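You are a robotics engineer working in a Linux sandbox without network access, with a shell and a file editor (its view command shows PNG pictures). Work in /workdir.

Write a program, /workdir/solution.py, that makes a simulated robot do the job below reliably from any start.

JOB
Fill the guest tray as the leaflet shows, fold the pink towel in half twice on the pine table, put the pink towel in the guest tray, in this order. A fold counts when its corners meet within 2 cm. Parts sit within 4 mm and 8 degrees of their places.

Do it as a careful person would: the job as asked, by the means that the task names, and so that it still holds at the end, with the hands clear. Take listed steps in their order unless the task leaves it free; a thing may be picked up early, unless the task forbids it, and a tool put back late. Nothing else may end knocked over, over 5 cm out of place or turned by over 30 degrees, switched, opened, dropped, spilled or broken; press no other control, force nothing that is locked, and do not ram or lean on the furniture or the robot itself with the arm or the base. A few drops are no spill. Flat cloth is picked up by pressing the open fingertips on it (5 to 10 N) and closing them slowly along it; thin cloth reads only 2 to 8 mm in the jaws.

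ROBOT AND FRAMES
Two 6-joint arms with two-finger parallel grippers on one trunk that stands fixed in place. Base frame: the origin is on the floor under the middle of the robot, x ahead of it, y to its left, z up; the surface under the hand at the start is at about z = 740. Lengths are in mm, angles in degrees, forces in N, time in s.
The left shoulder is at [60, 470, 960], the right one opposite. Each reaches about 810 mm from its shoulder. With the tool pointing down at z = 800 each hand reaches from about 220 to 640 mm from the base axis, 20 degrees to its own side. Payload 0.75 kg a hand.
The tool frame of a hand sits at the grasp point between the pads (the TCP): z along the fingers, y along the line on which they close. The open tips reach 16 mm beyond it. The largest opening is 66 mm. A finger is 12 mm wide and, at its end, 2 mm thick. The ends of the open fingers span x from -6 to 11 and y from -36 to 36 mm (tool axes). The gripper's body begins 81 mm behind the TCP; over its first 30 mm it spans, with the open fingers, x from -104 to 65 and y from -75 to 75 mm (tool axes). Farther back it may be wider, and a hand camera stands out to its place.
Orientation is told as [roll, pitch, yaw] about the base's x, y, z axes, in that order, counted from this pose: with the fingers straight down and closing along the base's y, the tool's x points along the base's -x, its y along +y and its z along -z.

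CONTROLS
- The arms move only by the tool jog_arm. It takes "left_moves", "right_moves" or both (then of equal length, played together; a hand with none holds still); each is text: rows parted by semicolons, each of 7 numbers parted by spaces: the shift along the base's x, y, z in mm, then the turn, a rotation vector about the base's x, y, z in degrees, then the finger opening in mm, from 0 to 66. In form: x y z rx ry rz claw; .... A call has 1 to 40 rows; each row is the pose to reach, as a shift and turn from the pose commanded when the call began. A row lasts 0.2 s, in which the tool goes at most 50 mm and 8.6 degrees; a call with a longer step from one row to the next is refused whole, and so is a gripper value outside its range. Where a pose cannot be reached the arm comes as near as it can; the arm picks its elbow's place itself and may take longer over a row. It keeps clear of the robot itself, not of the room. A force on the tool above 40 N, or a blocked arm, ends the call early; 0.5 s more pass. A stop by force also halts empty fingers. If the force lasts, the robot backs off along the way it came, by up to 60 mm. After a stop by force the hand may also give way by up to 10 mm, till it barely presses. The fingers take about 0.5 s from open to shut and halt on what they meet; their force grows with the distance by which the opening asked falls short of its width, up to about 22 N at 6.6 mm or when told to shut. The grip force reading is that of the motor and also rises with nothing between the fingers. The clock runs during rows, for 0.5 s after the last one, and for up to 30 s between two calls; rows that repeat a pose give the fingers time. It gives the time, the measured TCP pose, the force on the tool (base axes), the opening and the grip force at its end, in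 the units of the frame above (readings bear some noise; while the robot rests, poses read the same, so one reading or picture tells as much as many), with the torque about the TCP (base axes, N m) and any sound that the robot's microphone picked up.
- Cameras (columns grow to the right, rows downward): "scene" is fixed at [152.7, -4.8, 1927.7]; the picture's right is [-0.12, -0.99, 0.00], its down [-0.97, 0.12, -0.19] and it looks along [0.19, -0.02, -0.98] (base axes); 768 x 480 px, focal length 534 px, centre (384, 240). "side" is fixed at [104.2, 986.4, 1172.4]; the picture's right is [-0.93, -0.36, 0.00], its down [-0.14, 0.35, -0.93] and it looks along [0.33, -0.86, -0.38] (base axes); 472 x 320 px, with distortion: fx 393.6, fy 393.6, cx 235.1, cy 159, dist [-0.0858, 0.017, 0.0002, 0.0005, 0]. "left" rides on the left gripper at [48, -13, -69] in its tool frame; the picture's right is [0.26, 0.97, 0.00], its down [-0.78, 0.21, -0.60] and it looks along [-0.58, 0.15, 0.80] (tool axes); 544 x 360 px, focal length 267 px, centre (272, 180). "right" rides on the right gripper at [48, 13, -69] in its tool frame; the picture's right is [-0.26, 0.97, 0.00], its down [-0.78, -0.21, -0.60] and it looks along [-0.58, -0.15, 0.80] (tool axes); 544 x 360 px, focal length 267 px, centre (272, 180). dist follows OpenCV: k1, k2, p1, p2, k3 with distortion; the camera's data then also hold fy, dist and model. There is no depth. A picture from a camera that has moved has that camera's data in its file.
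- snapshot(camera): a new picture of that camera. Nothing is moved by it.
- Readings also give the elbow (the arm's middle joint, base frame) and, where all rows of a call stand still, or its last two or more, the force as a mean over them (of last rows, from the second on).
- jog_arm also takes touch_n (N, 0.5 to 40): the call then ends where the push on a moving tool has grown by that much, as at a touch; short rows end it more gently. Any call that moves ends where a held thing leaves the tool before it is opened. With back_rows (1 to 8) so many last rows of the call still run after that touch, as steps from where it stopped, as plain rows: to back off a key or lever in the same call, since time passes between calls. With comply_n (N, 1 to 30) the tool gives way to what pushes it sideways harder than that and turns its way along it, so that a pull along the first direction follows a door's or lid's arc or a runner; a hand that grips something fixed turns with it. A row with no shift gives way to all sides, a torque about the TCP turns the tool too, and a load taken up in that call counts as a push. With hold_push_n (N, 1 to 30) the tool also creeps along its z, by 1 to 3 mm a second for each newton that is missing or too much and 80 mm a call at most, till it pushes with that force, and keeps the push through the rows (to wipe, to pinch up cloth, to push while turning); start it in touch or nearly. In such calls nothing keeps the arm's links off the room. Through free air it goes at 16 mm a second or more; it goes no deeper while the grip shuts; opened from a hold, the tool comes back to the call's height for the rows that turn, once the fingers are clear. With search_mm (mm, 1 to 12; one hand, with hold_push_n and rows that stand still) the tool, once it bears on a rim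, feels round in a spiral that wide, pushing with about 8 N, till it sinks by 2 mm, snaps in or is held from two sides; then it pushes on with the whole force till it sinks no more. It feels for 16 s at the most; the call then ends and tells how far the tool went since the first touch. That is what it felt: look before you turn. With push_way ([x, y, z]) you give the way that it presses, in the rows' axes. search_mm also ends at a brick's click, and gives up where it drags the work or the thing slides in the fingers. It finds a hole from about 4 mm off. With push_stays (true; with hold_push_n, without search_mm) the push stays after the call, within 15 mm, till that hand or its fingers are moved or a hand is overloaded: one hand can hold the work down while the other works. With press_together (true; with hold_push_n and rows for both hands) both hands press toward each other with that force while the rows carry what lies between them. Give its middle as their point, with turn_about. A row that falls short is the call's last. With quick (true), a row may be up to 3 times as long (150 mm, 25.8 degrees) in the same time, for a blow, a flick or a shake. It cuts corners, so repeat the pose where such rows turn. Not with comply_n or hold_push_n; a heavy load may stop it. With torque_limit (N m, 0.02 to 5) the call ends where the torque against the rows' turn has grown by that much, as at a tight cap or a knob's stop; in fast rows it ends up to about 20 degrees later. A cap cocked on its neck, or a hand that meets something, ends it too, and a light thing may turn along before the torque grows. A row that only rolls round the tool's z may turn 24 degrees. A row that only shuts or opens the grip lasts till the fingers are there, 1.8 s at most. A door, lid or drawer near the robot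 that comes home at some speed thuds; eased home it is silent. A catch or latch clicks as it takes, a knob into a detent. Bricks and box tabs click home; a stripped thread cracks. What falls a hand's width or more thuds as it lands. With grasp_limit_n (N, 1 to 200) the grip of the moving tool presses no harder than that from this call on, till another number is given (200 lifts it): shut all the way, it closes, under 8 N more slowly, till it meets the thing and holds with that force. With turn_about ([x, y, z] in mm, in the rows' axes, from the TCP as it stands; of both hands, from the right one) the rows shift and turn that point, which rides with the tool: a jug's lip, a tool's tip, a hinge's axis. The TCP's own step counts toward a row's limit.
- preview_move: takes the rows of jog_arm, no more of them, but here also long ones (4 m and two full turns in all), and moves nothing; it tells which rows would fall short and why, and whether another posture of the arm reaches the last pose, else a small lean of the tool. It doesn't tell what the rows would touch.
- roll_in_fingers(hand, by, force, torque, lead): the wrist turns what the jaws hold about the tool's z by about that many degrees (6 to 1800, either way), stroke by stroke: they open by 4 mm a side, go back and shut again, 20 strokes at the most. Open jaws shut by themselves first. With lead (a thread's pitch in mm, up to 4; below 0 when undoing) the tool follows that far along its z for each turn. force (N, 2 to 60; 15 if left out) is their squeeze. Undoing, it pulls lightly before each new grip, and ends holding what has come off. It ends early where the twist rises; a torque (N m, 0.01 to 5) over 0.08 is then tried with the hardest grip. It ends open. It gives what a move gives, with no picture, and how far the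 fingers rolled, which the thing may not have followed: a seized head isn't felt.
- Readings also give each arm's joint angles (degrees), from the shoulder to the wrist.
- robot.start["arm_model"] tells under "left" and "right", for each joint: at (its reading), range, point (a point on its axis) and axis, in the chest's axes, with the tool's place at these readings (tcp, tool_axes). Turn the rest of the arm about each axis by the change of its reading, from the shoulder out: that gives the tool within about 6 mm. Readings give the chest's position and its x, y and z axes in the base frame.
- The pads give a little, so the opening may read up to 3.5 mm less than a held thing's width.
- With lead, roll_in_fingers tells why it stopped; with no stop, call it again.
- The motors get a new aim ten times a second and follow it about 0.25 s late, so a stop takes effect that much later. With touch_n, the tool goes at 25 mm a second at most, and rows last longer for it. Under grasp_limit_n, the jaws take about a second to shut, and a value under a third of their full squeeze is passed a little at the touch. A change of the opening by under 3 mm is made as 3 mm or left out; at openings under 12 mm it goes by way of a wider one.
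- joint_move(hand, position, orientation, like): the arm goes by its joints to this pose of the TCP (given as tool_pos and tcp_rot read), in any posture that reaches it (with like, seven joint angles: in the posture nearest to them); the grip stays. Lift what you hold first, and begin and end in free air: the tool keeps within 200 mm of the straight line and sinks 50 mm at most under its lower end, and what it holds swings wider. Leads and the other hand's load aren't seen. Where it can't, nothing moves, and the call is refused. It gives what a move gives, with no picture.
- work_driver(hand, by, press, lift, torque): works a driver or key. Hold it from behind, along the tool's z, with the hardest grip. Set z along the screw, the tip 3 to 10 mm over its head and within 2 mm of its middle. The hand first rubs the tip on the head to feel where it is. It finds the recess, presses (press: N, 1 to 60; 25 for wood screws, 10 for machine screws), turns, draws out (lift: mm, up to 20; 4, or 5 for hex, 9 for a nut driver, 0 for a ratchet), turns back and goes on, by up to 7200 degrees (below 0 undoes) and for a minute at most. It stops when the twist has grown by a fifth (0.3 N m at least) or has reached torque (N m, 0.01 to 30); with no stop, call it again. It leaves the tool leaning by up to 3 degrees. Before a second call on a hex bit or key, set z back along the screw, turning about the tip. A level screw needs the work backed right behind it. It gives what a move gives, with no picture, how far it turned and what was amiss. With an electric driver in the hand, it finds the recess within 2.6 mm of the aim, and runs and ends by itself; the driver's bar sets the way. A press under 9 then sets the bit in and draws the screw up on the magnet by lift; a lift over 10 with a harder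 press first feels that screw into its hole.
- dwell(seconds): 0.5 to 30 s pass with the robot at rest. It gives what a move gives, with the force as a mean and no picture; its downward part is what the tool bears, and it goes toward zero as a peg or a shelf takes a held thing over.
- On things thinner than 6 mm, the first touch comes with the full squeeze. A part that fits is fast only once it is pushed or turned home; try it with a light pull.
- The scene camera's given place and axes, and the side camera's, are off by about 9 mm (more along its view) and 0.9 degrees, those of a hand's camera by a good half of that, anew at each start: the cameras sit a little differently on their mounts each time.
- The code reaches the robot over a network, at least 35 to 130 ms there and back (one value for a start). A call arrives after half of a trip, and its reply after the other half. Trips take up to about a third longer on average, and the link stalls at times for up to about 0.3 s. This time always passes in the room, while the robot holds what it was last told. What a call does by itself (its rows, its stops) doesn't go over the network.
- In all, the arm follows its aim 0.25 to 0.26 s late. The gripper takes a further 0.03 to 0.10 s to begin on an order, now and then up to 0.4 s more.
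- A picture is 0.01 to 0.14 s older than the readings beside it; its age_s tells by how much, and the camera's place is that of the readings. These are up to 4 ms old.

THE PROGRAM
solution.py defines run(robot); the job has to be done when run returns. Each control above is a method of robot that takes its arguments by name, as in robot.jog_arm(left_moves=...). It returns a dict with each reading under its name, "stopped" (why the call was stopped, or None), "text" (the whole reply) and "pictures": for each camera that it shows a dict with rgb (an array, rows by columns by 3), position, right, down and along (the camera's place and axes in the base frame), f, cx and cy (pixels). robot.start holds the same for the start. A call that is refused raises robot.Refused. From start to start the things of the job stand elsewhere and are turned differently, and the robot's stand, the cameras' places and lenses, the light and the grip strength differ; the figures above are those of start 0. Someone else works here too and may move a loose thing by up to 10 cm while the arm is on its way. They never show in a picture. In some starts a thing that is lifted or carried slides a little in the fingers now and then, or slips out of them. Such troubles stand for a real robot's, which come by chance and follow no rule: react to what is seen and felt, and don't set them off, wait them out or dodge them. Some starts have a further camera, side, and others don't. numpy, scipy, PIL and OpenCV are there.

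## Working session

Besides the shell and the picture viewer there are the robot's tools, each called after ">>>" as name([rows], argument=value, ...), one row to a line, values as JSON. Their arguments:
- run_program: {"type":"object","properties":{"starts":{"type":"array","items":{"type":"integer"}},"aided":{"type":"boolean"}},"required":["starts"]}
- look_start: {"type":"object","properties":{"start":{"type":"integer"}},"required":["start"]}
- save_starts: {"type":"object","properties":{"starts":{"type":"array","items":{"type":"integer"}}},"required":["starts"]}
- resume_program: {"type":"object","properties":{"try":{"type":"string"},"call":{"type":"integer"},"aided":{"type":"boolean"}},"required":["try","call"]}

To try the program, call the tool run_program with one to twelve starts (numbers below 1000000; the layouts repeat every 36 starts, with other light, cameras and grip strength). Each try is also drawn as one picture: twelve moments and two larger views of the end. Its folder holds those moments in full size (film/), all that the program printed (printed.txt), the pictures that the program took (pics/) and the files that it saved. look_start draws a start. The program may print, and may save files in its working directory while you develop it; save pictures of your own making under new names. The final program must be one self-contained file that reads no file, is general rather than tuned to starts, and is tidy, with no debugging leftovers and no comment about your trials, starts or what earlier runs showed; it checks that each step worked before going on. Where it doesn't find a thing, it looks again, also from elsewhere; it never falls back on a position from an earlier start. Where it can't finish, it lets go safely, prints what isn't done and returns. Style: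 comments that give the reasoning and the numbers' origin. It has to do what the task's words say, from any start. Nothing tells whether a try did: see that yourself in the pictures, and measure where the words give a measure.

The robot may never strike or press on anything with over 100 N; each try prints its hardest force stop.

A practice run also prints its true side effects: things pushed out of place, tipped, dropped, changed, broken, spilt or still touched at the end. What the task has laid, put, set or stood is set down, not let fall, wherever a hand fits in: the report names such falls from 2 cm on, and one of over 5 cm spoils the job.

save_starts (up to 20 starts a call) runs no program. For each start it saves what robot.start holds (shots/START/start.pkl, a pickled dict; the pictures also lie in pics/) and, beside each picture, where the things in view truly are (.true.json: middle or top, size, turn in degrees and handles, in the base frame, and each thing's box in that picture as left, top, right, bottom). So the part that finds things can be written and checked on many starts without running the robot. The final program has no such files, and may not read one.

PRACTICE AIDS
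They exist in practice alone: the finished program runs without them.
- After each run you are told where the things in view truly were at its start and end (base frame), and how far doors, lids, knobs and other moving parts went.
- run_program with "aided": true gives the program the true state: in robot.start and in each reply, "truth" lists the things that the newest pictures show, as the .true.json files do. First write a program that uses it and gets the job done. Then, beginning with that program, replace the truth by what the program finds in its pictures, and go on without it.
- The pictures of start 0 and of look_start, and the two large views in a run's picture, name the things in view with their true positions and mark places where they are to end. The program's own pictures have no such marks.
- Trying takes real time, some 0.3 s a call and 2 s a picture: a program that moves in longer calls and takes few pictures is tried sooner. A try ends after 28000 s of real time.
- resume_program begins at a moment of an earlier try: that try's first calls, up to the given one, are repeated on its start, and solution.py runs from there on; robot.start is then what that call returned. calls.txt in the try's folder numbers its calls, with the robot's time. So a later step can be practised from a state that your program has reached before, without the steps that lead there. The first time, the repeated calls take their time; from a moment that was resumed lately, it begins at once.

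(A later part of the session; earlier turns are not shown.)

```bash
cd /workdir; ls; ls src dev; wc -l src/*.py; cat src/70_towel.py
```

```text
__pycache__
dev
pics
runs
shots
solution.py
src
start0
view
dev:
base.py
brief.sh
build.sh
cal_dish.py
cal_dish2.py
cal_tray.py
cal_tray2.py
col.py
col2.py
ed.py
endcheck.py
exp1.py
exp10.py
exp11.py
exp12.py
exp13.py
exp2.py
exp3.py
exp4.py
exp5.py
exp6.py
exp7.py
exp8.py
exp9.py
fits.py
hooks.py
jt.py
jt2.py
jt3.py
last.sh
leaf.py
main.py
mont.py
mv.py
off.py
offt.py
pics.py
replay.py
rp.py
sl.py
story.sh
t1.py
t10.py
t11.py
t12.py
t13.py
t14.py
t15.py
t16.py
t17.py
t18.py
t19.py
t2.py
t20.py
t21.py
t22.py
t23.py
t24.py
t25.py
t3.py
t4.py
t5.py
t6.py
t7.py
t8.py
t9.py
tile.py
tr.py
tw.py
tw2.py
vis.py

src:
10_motion.py
20_shapes.py
30_vision.py
40_table.py
50_parts.py
60_cloth.py
70_towel.py
   351 src/10_motion.py
    74 src/20_shapes.py
   487 src/30_vision.py
   151 src/40_table.py
   396 src/50_parts.py
   103 src/60_cloth.py
   437 src/70_towel.py
  1999 total


# --------------------------------------------------------------------------
# Spreading, folding and stowing the towel
# --------------------------------------------------------------------------

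TIPS = np.array([2.5, 0.0, TIP])         # the middle between the fingertips, in tool axes
# The towel is strung out along this x, from where it hangs to where the left hand ends.
STRING_X, HANG_Y, STRING_END = 390.0, -10.0, 480.0
# How far from a corner's tip, or from an edge, the inner finger pins the cloth. Less slips out.
CORNER_DEPTH, TIP_DEPTH, STRIP_DEPTH, PACKET_DEPTH = 34.0, 38.0, 30.0, 48.0
# The strip and the packet are held this far along their end from the corners:
# near enough to steer them, and near enough to the middle to hang straight.
ASIDE = 55.0


def tips(hand):
    return hand.place + hand.axes @ TIPS


def over(spot, axes, height, opening=0.0):
    """The pose with the fingertips round a spot, the lower one so high over the table."""
    lowest = (np.vstack([finger_section(side, opening, 0) for side in (-1, 1)]) @ axes[2]).min()
    return at_height(spot - axes @ TIPS, TABLE_Z + height - lowest), axes


class Stance:
    """Where a hand holds cloth, with the jaws closing along `inward`. The fingers
    point that way by one of the `leans`, the first if possible. With flip = -1
    the cloth has been turned over, so that the fingers have changed sides."""

    def __init__(self, spot, inward, leans, flip=1, opening=0.0, height=0.0):
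        self.spot, self.inward, self.leans, self.flip = spot, inward, leans, flip
        self.opening, self.height = opening, height

    def axes(self, way, tilt, lean):
        return rot_vec(lean * np.cross(self.inward, UP)) @ tool_axes(heading(self.inward) + 90 * way * self.flip, tilt)


class Folder:
    """The towel begins as a heap, in which no corner can be told. But the lowest
    point of a hanging cloth is a corner, and the lowest point when it hangs by
    a corner is the opposite one. From those two it is spread, then folded."""

    def __init__(self, table):
        self.table, self.rig, self.world = table, table.rig, table.world
        self.folds = 0                       # 3 once it has been laid in the tray
        self.rounds = 0

    # ---- holding cloth

    def strain(self, hand, stance, axes, heights):
        pose = over(stance.spot, axes, stance.height, stance.opening)
        # The robot keeps its hands off its own platform, which ends at x = 250.
        if not (hand.can_reach(*pose) and hand.can_reach(*raised(pose, 40))) or (pose[0] - 60 * axes[:, 2])[0] < 256:
            return np.inf
        if self.table.clearance(gripper_points(hand, stance.opening), raised(pose, 1), heights) < 0:
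            return np.inf
        q = hand.joints(*pose) - hand.zero
        return 0.03 * abs(q[5]) + 0.5 * np.maximum([abs(q[5]) - 145, 50 - q[2], 25 - q[4]], 0).sum()

    def choose(self, hand, *stances):
        """The cheapest tool axes for one hold through these stances, and their cost. A tilt
        about the closing line gains reach; it is the same in all, or the cloth would be wrung."""
        heights, best = self.table.heights(heap=0), (np.inf, None)
        for tilt, way in sorted(itertools.product(range(-44, 45, 4), (1, -1)), key=lambda pair: abs(pair[0])):
            cost, chosen = abs(tilt), []
            for stance in stances:
                if cost < best[0]:
                    options = [(abs(lean - stance.leans[0]), stance.axes(way, tilt, lean)) for lean in stance.leans]
                    more, axes = min(((more + self.strain(hand, stance, axes, heights), axes) for more, axes in options),
                                     key=lambda pair: pair[0])
                    cost, chosen = cost + more, chosen + [axes]
            if cost < best[0]:
                best = (cost, chosen)
        return best

    def plan(self, hand, *stances):
        cost, chosen = self.choose(hand, *stances)
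        if cost == np.inf:
            raise Failed("the towel lies out of the %s hand's reach" % hand.name)
        log('  plan',hand.name,'cost %.0f'%cost,[(round(np.degrees(np.arcsin(a[:,2]@s.inward))),np.int32(hand.joints(*over(s.spot,a,0))).tolist()) for a,s in zip(chosen,stances)])
        return chosen

    def pinch(self, strokes, depth, force=6.0):
        """The inner finger pins the cloth so deep inside an edge, while the outer one
        sweeps over the table and lifts the edge against it. Each hand's stroke is
        the edge, the way inward, and the (axes, opening) of each row."""
        rig = self.rig
        rows = {hand: [(*over(edge + inward * (depth - abs(axes[:, 1] @ inward) * opening / 2), axes, 1, opening), opening)
                       for axes, opening in steps] for hand, (edge, inward, steps) in strokes.items()}
        self.table.travel({hand: (*raised(poses[0], 45), poses[0][2]) for hand, poses in rows.items()}, 20)
        for hand, poses in rows.items():
            rig.approach(hand, raised(poses[0], 3))
        # Five rows give the push time to find the table, whose height is known to 3 mm.
        rig.play({hand: poses[:1] * 4 + poses + poses[-1:] for hand, poses in rows.items()}, False,
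                 hold_push_n=force, push_way=[0, 0, -1])
        if any(hand.opening for hand in rows):
            rig.grip({hand: 0 for hand in rows}, 3)
        log('  closed',[(h.width,round((tips(h)-e)@u),round(tips(h)[2]-740)) for h,(e,u,s) in strokes.items()])
        for hand in rows:
            rig.jump(hand, *raised(hand.pose(), 30))
        self.check(*rows)

    @staticmethod
    def closing(axes, opening):
        return [(axes, width) for width in np.linspace(opening, 0, 7)]

    def check(self, *hands):
        """One layer reads 2.2 mm or more in the jaws."""
        if self.rig.stopped:
            raise Failed(self.rig.stopped)
        for hand in hands:
            if hand.width < 1.0:
                raise Failed("the %s hand has lost the towel" % hand.name)

    def haul(self, paths, step=28.0):
        self.rig.move(paths, step, free=False)
        self.check(*paths)

    def release(self, outward):
        """The outer finger makes way, and the inner one follows to stroke the held flap flat."""
        self.rig.play({hand: [(at_height(hand.place + way * opening / 2, hand.place[2] + abs(hand.axes[2, 1]) * opening / 2),
                               hand.axes, opening) for opening in (9, 18, 27)] for hand, way in outward.items()}, False)
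        self.rig.move({hand: [(hand.place + 20 * way + 5 * UP, hand.axes), (hand.place + 22 * way + 60 * UP, hand.axes)]
                       for hand, way in outward.items()}, 15)

    def inspect(self, goals):
        """Measure each hand's corner from close by, with the wrist as it will be at work."""
        self.table.travel({hand: (*self.table.look_pose(hand, corner.place + 30 * corner.inward, axes, 190), OPEN)
                           for hand, (corner, axes) in goals.items()}, 20)
        for hand, (corner, _) in goals.items():
            view = self.world.look(hand.name)
            was=corner.place
            corner.fit(view, 20)
            n=corner.fit(view, 8)
            log('  inspect',hand.name,n,corner.place-was,cerr(corner))
            if n < 2:
                raise Failed("a corner of the towel is not where it was")

    # ---- spreading

    def take_tip(self, hand, shape, ways):
        """Pinch the outline's farthest point in the first of these ways that the hand
        can reach. Returns whether there was one."""
        for way in ways:
            tip, inward = shape.tip(toward(way))
            if hand.width and self.take(hand, tip, inward):
                return True
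        return False

    def take(self, hand, edge, inward, height=0.0):
        cost, chosen = self.choose(hand, Stance(edge + 10 * inward, inward, (8, 14, 20, 3), opening=56, height=height))
        if cost < np.inf:
            log('  take',hand.name,edge,heading(inward),'cost %.0f'%cost)
            self.pinch({hand: (edge, inward, self.closing(chosen[0], 56))}, TIP_DEPTH)
        return cost < np.inf

    def fetch(self, shape):
        """What only the right hand can reach, it brings to the middle of the table."""
        right, middle = self.rig.right, shape.outline.mean(0)
        if not (self.take_tip(right, shape, range(90, 450, 45))
                or any(self.take(right, middle - 10 * toward(way), toward(way), BOARD_Z) for way in (90, 45, 135, 0))):
            raise Failed("the towel lies out of reach")
        self.haul({right: [raised(right.pose(), 200), over(right.place, tool_axes(right.bearing(right.place), 25), 420)]})
        self.put_down(right, np.array([STRING_X, 90, TABLE_Z]))

    def put_down(self, hand, spot):
        axes = tool_axes(hand.bearing(spot), 30)
        self.rig.move({hand: [over(spot, axes, height) for height in (max(tips(hand)[2] - TABLE_Z, 50), 50)]}, 28, free=False)
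        self.rig.grip({hand: 40}, 2)
        self.rig.move({hand: [raised(hand.pose(), 70)]}, 20)

    def string_out(self):
        """Let the towel hang from the left hand, and lay it down as a rope along y."""
        left = self.rig.left
        top, end = np.array([STRING_X, HANG_Y, TABLE_Z + DIAGONAL + 35]), np.array([STRING_X, STRING_END, TABLE_Z + 25])
        hanging, upright = tool_axes(left.bearing(top), 20), tool_axes(0)
        self.haul({left: [raised(left.pose(), 150), (top, hanging)]}, 35)
        self.rig.robot.dwell(seconds=1)
        self.haul({left: [(top - 25 * UP, hanging), (top + 330 * LEFT - 400 * UP, upright), (end, upright)]})

    def take_diagonal(self, shape):
        """Get two opposite corners into the hands. Returns how much cloth is between them."""
        left, right = self.rig.hands
        # Each round begins elsewhere on the outline, so that a tangle is not met the same way twice.
        if not self.take_tip(left, shape, 125 + 105 * self.rounds + np.arange(0, 360, 30)):
            self.fetch(shape)
            raise Failed("the towel had to be fetched")
        for _ in range(4):
            self.string_out()
            shape = Shape(self.world.look("scene"))
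            length = norm((shape.tip(-LEFT)[0] - tips(left))[:2])
            show(self.table,'strung %.0f'%length)
            if length > DIAGONAL - TIP_DEPTH - 25:
                if not self.take_tip(right, shape, [-90]):
                    break
                return length - TIP_DEPTH
            self.release({left: LEFT})
            if not self.take_tip(left, shape, [-90]):
                break
        raise Failed("no two opposite corners of the towel were found")

    def pair(self, axes, middle, x, height, span):
        """A pose for each hand, so far apart along y."""
        return {hand: over(np.array([x, middle + hand.side * span / 2, 0]), axes[hand], height) for hand in self.rig.hands}

    def haul_pair(self, axes, middle, *legs):
        poses = [self.pair(axes, middle, *leg) for leg in legs]
        self.haul({hand: [pose[hand] for pose in poses] for hand in self.rig.hands})

    def spread(self, shape):
        """Laid down by its diagonal, the towel is two triangles whose apexes lie free.
        The apex nearer to the left hand shares a long edge with the right hand's corner."""
        rig, (left, right) = self.rig, self.rig.hands
        span = self.take_diagonal(shape)
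        axes, middle = {left: tool_axes(-40, 10), right: tool_axes(50, 20)}, HOME[1] + LENGTH / 2
        # Slack and a shake let both triangles drop; taut, they would stay rolled up.
        self.haul_pair(axes, middle, (400, 250, span - 110), (430, 400, span - 60))
        shakes = [self.pair(axes, middle, 430 + x, 400 + z, span - 80) for x, z in ([(60, -40)] * 2 + [(-50, 30)] * 2) * 2 + [(0, 0)]]
        rig.play({hand: [poses[hand] for poses in shakes] for hand in rig.hands}, False, quick=True)
        film(self.table,'side')
        self.haul_pair(axes, middle, (550, 330, span - 15), (550, 250, span - 10), (360, 60, span - 10), (295, 12, span - 10))
        self.release({left: LEFT})
        self.table.park(left)
        apex, inward = Shape(self.world.look("scene")).tip(toward(30))
        show(self.table,'triangle %.0f'%norm((apex - tips(right))[:2]))
        if abs(norm((apex - tips(right))[:2]) - (LENGTH - 30)) > 55:
            raise Failed("the towel has not opened")
        taking, laying = self.plan(left, Stance(apex + 10 * inward, inward, (8, 14, 3), opening=56), self.far_stance(left))
        self.pinch({left: (apex, inward, self.closing(taking, 56))}, TIP_DEPTH)
        self.lay_flat({left: laying, right: self.plan(right, self.far_stance(right))[0]})

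    @staticmethod
    def far_stance(hand, flip=1):
        """At a far corner of the towel where it is to lie."""
        inward = level([-1, -hand.side, 0])
        return Stance(HOME + [WIDTH, LENGTH * (hand.side > 0), 0] + 30 * inward, inward, (6, 12, 0), flip)

    def lay_flat(self, axes):
        """Let it hang by a long edge, stand its lower edge down, and draw it out away from the robot."""
        x, span = HOME[0], LENGTH - 42
        self.haul_pair(axes, HOME[1] + LENGTH / 2, (x + 120, 200, span - 30), (x + 90, 320, span - 20))
        film(self.table,'side')
        self.haul_pair(axes, HOME[1] + LENGTH / 2, (x + 10, 305, span), (x, 285, span), (x + 10, 240, span),
                       (x + 190, 50, span), (x + WIDTH - 24, 12, span), (x + WIDTH - 24, 5, span))
        self.release({hand: -self.far_stance(hand).inward for hand in self.rig.hands})

    def lay_again(self, corners, flip):
        """Take a long edge by its two corners and lay the towel flat once more."""
        plans = {hand: self.plan(hand, self.corner_stance(corner), self.far_stance(hand, flip)) for hand, corner in corners.items()}
        self.pinch_corners(corners, plans)
        self.lay_flat({hand: plans[hand][1] for hand in corners})

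    @staticmethod
    def corner_stance(corner):
        return Stance(corner.place + 20 * corner.inward, corner.inward, (6, 10), opening=50)

    def pinch_corners(self, corners, plans):
        self.inspect({hand: (corner, plans[hand][0]) for hand, corner in corners.items()})
        self.pinch({hand: (corner.place, corner.inward, self.closing(plans[hand][0], 50)) for hand, corner in corners.items()},
                   CORNER_DEPTH)

    # ---- folding

    def turn_over(self, ends, rise, height):
        """Swing the held cloth through an arch to each hand's (spot, axes), ending so high."""
        paths = {}
        for hand, (spot, axes) in ends.items():
            start, paths[hand] = tips(hand), []
            for t in np.linspace(0, 1, 15)[1:]:
                done = (1 - np.cos(np.pi * t)) / 4 + t / 2
                paths[hand].append(over(start + done * (spot - start), hand.between(hand.pose(), over(spot, axes, 0), done)[1],
                                        rise * np.sin(np.pi * t) + 20 + t * (height - 20)))
        self.rig.play(paths, False)
        self.check(*ends)

    def first_fold(self, near, far, plans):
        """The far corners go onto the near ones, which makes a strip along y."""
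        rig = self.rig

        def landing(hand):
            # The flap falls 28 mm outward. In the second fold this layer is the inner one and
            # gains 19 mm on the other, so it is laid a little short at both ends.
            return near[hand].place + 28 * near[hand].inward - hand.side * (8 if hand is rig.left else 3) * LEFT

        seen = {hand: corner.place for hand, corner in far.items()}
        self.pinch_corners(far, plans)
        for hand in rig.hands:    # the scene camera errs alike at both corners
            near[hand].place = near[hand].place + far[hand].place - seen[hand]
        # The hands stop short, where the lower corners still show, since those may have been dragged.
        self.turn_over({hand: (landing(hand) + 45 * AHEAD, plans[hand][1]) for hand in rig.hands}, 75, 35)
        for hand in rig.hands:
            was=near[hand].place
            n=near[hand].fit(self.world.look(hand.name), 16, (44, 80) if hand is rig.left else (80, 44))
            log('  hover',hand.name,n,near[hand].place-was,cerr(near[hand]))
        self.haul({hand: [over(landing(hand), plans[hand][1], height) for height in (22, 12)] for hand in rig.hands}, 12)
        log('  landed',[h.place-over(landing(h),plans[h][1],12)[0] for h in rig.hands])
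        self.release({hand: -near[hand].inward for hand in rig.hands})

    @staticmethod
    def end_of(corner, edge):
        """Where the end beside a corner is held, and the way into the cloth there."""
        along, other = corner.edges[edge], corner.edges[1 - edge]
        return corner.place + ASIDE * along, unit(other - along * (along @ other))

    def second_fold(self, corners):
        """The left end goes onto the right one. Only the left hand reaches both."""
        left = self.rig.left

        def stances():
            (edge, inward), (target, back) = self.end_of(corners[3], 0), self.end_of(corners[0], 1)
            # Carrying shifts the upper layers outward by about 10 mm, so they are laid 5 mm short.
            return (Stance(edge + 10 * inward, inward, (14,), opening=44),
                    Stance(target + (STRIP_DEPTH - 3) * back, back, (15, 10, 5, 0, -5, -10), -1, height=18))

        taking, laying = self.plan(left, *stances())
        self.inspect({left: (corners[0], laying)})
        self.inspect({left: (corners[3], taking)})
        source, target = stances()
        taking, laying = self.plan(left, source, target)
        self.pinch({left: (*self.end_of(corners[3], 0), self.closing(taking, 44))}, STRIP_DEPTH, 5)
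        show(self.table,'pinched')
        self.turn_over({left: (target.spot, laying)}, 150, 36)
        self.haul({left: [over(target.spot, laying, 18)]}, 8)
        log('  landed',left.place-over(target.spot,laying,18)[0],left.width)
        self.release({left: -target.inward})

    def stow(self, corner):
        """Take the packet by its open end, which locks the corners together, and lay it along the bay."""
        right, tray = self.rig.right, self.table.tray
        ahead = level(tray.pose()[1][:, 0])
        # The grip is 35 mm inside the packet's end and 15 mm beside its middle.
        spot = tray.place + tray.pose()[1] @ (TOWEL_BAY[0] + [35 - LENGTH / 4, WIDTH / 4 + 2 - ASIDE, 0])

        def plan():
            edge, inward = self.end_of(corner, 1)
            return self.plan(right, Stance(edge + 20 * inward, inward, (20,), opening=60),
                             Stance(edge + 38 * inward, inward, (45, 41, 37), opening=30),
                             Stance(spot, ahead, (25, 20, 15, 10), height=17))

        self.inspect({right: (corner, plan()[0])})
        first, last, laying = plan()
        edge, inward = self.end_of(corner, 1)
        # The hand leans over as it closes, so that one tip stays on the table and the other on the 20 mm stack.
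        stroke = [blend((edge, first), (edge, last), t)[1] for t in np.linspace(0, 1, 7) ** 1.5]
        self.pinch({right: (edge, inward, [(axes, 20 / abs(axes[2, 1])) for axes in stroke])}, PACKET_DEPTH, 5)
        show(self.table,'scooped')
        start, upright = tips(right), rot_z(heading(inward) - heading(ahead)) @ laying
        self.haul({right: [over(start + 30 * inward, upright, 120), over(start + 110 * inward, upright, 250)]}, 20)
        self.haul({right: [over(spot + 175 * ahead, laying, 255)]}, 22)
        show(self.table,'hanging'); film(self.table,'side')
        self.haul({right: [over(spot + along * ahead, laying, height) for along, height in ((172, 205), (50, 75), (0, 35), (0, 17))]}, 20)
        show(self.table,'laid')
        self.rig.grip({right: right.width + 18}, 2)
        self.rig.move({right: [(right.place - 25 * ahead + 22 * UP, right.axes), (right.place - 30 * ahead + 80 * UP, right.axes)]}, 10)

    # ---- judging, and the next step

    @staticmethod
    def measures(shape, corners, length, width):
        """Whether the towel lies as a rectangle of this size along y and x, with all four corners."""
        if None in corners:
            return False
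        sides = [norm(corners[k].place - corners[k - 1].place) for k in range(4)]
        log('  sides',np.int32(sides),'area %.2f'%(shape.area/length/width))
        return (max(abs(sides[0] - length), abs(sides[2] - length) - 15, abs(sides[1] - width), abs(sides[3] - width)) < 22
                and 0.93 < shape.area / (length * width) < 1.2)

    def is_stowed(self, shape):
        inside = (shape.outline - self.table.tray.place) @ self.table.tray.pose()[1] - TOWEL_BAY[0]
        return (np.abs(inside[:, :2]) < TOWEL_BAY[1] + 12).all() and 0.9 < shape.area / (LENGTH * WIDTH / 4) < 1.4

    def step(self, shape):
        """Do what comes next for the towel as it lies."""
        left, right = self.rig.hands
        corners = shape.corners(LAYER * 2 ** min(self.folds, 2))
        show(self.table,'STEP folds %d area %.2f %s'%(self.folds,shape.area/LENGTH/WIDTH,[c and round(c.gap) for c in corners]))
        if self.folds == 2 and self.measures(shape, corners, LENGTH / 2 + 8, WIDTH / 2 + 8):
            checkpoint('fold2_%d'%self.rounds,self)
            self.stow(corners[0])
            self.folds = 3
            return
        if self.folds == 1 and self.measures(shape, corners, LENGTH, WIDTH / 2 + 4):
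            checkpoint('fold1_%d'%self.rounds,self)
            self.second_fold(corners)
            self.folds = 2
            return
        self.folds = 0
        near, far = {right: corners[0], left: corners[3]}, {right: corners[1], left: corners[2]}
        if self.measures(shape, corners, LENGTH, WIDTH):
            costs, plans = zip(*(self.choose(hand, self.corner_stance(far[hand]), Stance(
                near[hand].place + 28 * near[hand].inward, near[hand].inward, (20, 15, 10, 5), -1)) for hand in self.rig.hands))
            if max(costs) < np.inf:
                checkpoint('flat_%d'%self.rounds,self)
                self.first_fold(near, far, dict(zip(self.rig.hands, plans)))
                self.folds = 1
                return
        for edge, flip in ((far, 1), (near, -1)) if shape.area > 0.75 * LENGTH * WIDTH else ():
            if (None not in edge.values() and abs(norm(edge[left].place - edge[right].place) - LENGTH) < 45
                    and all(self.choose(hand, self.corner_stance(corner), self.far_stance(hand, flip))[0] < np.inf
                            for hand, corner in edge.items())):
                self.lay_again(edge, flip)
                return
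        self.spread(shape)

    def recover(self):
        """After a mishap: lay down what is still held."""
        for hand in self.rig.hands:
            if hand.opening == 0 and hand.width < 1.0:
                self.rig.grip({hand: 40})
                self.rig.move({hand: [raised(hand.pose(), 50)]}, 20)
        holding = [hand for hand in self.rig.hands if hand.opening == 0]
        for hand in holding:
            high = tips(hand)[2] > TABLE_Z + 70
            if high:
                self.put_down(hand, np.array([STRING_X + 30, 150 + 130 * hand.side, TABLE_Z]))
            else:
                self.rig.move({hand: [over(tips(hand), hand.axes, 8)]}, 10, free=False)
                self.release({hand: level(self.centre - tips(hand)) * -1})

    def work(self):
        trouble = "it does not come to lie as it should"
        for self.rounds in range(24):
            view = self.table.overview()
            self.table.follow(view, self.table.tray)
            shape = Shape(view)
            self.centre = shape.outline.mean(0)
            if self.folds == 3 and self.is_stowed(shape):
                return
            try:
                self.step(shape)
            except Failed as failure:
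                trouble = str(failure)
                log('FAILED',trouble)
                self.recover()
        raise Failed("the towel is not %s: %s" % ("folded" if self.folds < 2 else "in the tray", trouble))
```

```bash
cd /workdir; cat src/60_cloth.py
```

```text
# --------------------------------------------------------------------------
# The towel in pictures
# --------------------------------------------------------------------------

LENGTH, WIDTH, LAYER = 432.0, 272.0, 6.0     # of the towel, measured lying flat
DIAGONAL = np.hypot(LENGTH, WIDTH)
AHEAD, LEFT = np.eye(3)[:2]


def level(v):
    return unit(np.asarray(v) * [1, 1, 0])


class Corner:
    """A corner of cloth that lies so thick, and the ways that its two edges run."""

    def __init__(self, place, edges, thickness):
        self.place, self.edges, self.thickness = place, np.array(edges), thickness

    @property
    def inward(self):
        return unit(self.edges.sum(0))

    def edge_offsets(self, view, points, outward, reach):
        """How far outside each point the pink ends, and whether that is clear to see."""
        line = np.arange(-reach - 6, reach + 6.1, 0.5)
        # An edge shows its foot to an eye outside it, and else its top.
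        height = 1 if (view.pose()[0] - self.place) @ outward > 0 else self.thickness
        uv = view.project(points[:, None] + line[:, None] * outward + height * UP)
        pink = sample(view.likeness("pink"), uv)
        bare = (1 - pink) * (sample(np.float32(grown(view.likeness("robot"), 1)), uv) < 0.5)
        pink, bare = (ndimage.uniform_filter1d(v * view.within(uv, 0), 10) for v in (pink, bare))
        fall = pink[:, :-10] * bare[:, 10:]
        weight = np.maximum(fall - 0.7 * fall.max(1, keepdims=True), 1e-9)
        return weight @ line[5:-5] / weight.sum(1), fall.max(1) > 0.4

    def fit(self, view, reach, lengths=(90, 90)):
        """Fit a line to so much of each edge, and move to where they cross. A curled
        tip is thus taken as if it lay flat. Returns how many edges were found."""
        lines, count = [], 0
        for edge, other, length in zip(self.edges, self.edges[::-1], lengths):
            outward = unit(edge * (edge @ other) - other)
            along = np.arange(10, length + 1, 2.0)
            offsets, found = self.edge_offsets(view, self.place + along[:, None] * edge, outward, reach)
            terms, line = np.stack([np.ones(len(along)), along], 1), np.zeros(2)
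            if found.sum() >= 8:
                line[0] = np.median(offsets[found])
                for noise in (6, 4, 2, 1.5, 1.5):
                    weights = found / (1 + ((offsets - terms @ line) / noise) ** 2)
                    # A short piece tells little of the slope, so that is drawn toward the old one.
                    line = np.linalg.solve(terms.T @ (weights[:, None] * terms) + np.diag([0, 400]), terms.T @ (weights * offsets))
                good = (found & (np.abs(offsets - terms @ line) < 2.5)).sum() >= max(8, 0.6 * found.sum())
                line, count = line * good, count + good
            lines.append((self.place + line[0] * outward, unit(edge + line[1] * outward)))
        (a, u), (b, v) = lines
        self.place, self.edges = a + u * np.cross(b - a, v)[2] / np.cross(u, v)[2], np.array([u, v])
        return count


class Shape:
    """The towel's outline in a picture of the scene camera, as points on the table."""

    def __init__(self, view):
        self.view = view
        pink = np.uint8(cv2.resize(view.likeness("pink"), None, fx=3, fy=3) > 0.5)
        pink = cv2.morphologyEx(pink, cv2.MORPH_OPEN, np.ones((7, 7)))
        outlines = [view.hit((contour[:, 0] - 1) / 3, TABLE_Z + LAYER / 2) * [1, 1, 0] + TABLE_Z * UP
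                    for contour in cv2.findContours(pink, cv2.RETR_EXTERNAL, cv2.CHAIN_APPROX_NONE)[0]]
        areas = [cv2.contourArea(np.float32(points[:, :2])) * (150 < points[:, 0].mean() < 950) for points in outlines]
        if max(areas, default=0) < 4000:
            raise Failed("the towel is not to be seen")
        self.outline, self.area = outlines[np.argmax(areas)], max(areas)

    def tip(self, way):
        """The outline's farthest point in a direction, and the way into the cloth from there."""
        reach = self.outline @ way
        k = reach.argmax()
        points = np.roll(self.outline, -k, axis=0)
        beyond = np.nonzero(np.linalg.norm(points - points[0], axis=1) > 45)[0]
        chord = level(points[beyond[0]] - points[beyond[-1]])
        inward = np.cross(UP, chord)
        inward *= -np.sign(inward @ way)
        near = np.vstack([points[:beyond[0]], points[beyond[-1]:]])
        depth = near @ inward
        return near[depth < depth.min() + 3].mean(0), inward

    def corners(self, thickness):
        """The corners of the rectangle round it, each fitted to its own edges: near right,
        far right, far left and near left. One that the cloth does not fill is None."""
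        box = cv2.boxPoints(cv2.minAreaRect(np.float32(self.outline[:, :2])))
        box = np.array([at_height(p, TABLE_Z) for p in sorted(box, key=lambda p: heading(p - box.mean(0)))])
        corners = []
        for k in range(4):
            corner = Corner(box[k], [unit(box[j] - box[k]) for j in (k - 1, (k + 1) % 4)], thickness)
            corner.fit(self.view, 30)
            fitted = corner.fit(self.view, 12) == 2 and abs(corner.edges[0] @ corner.edges[1]) < 0.4
            # Blur and curl round a corner off by up to 10 mm; a dog-ear takes more.
            gap = np.linalg.norm(self.outline - corner.place, axis=1).min()
            corner.gap = gap
            corners.append(corner if fitted and gap < 13 else None)
        return corners
```

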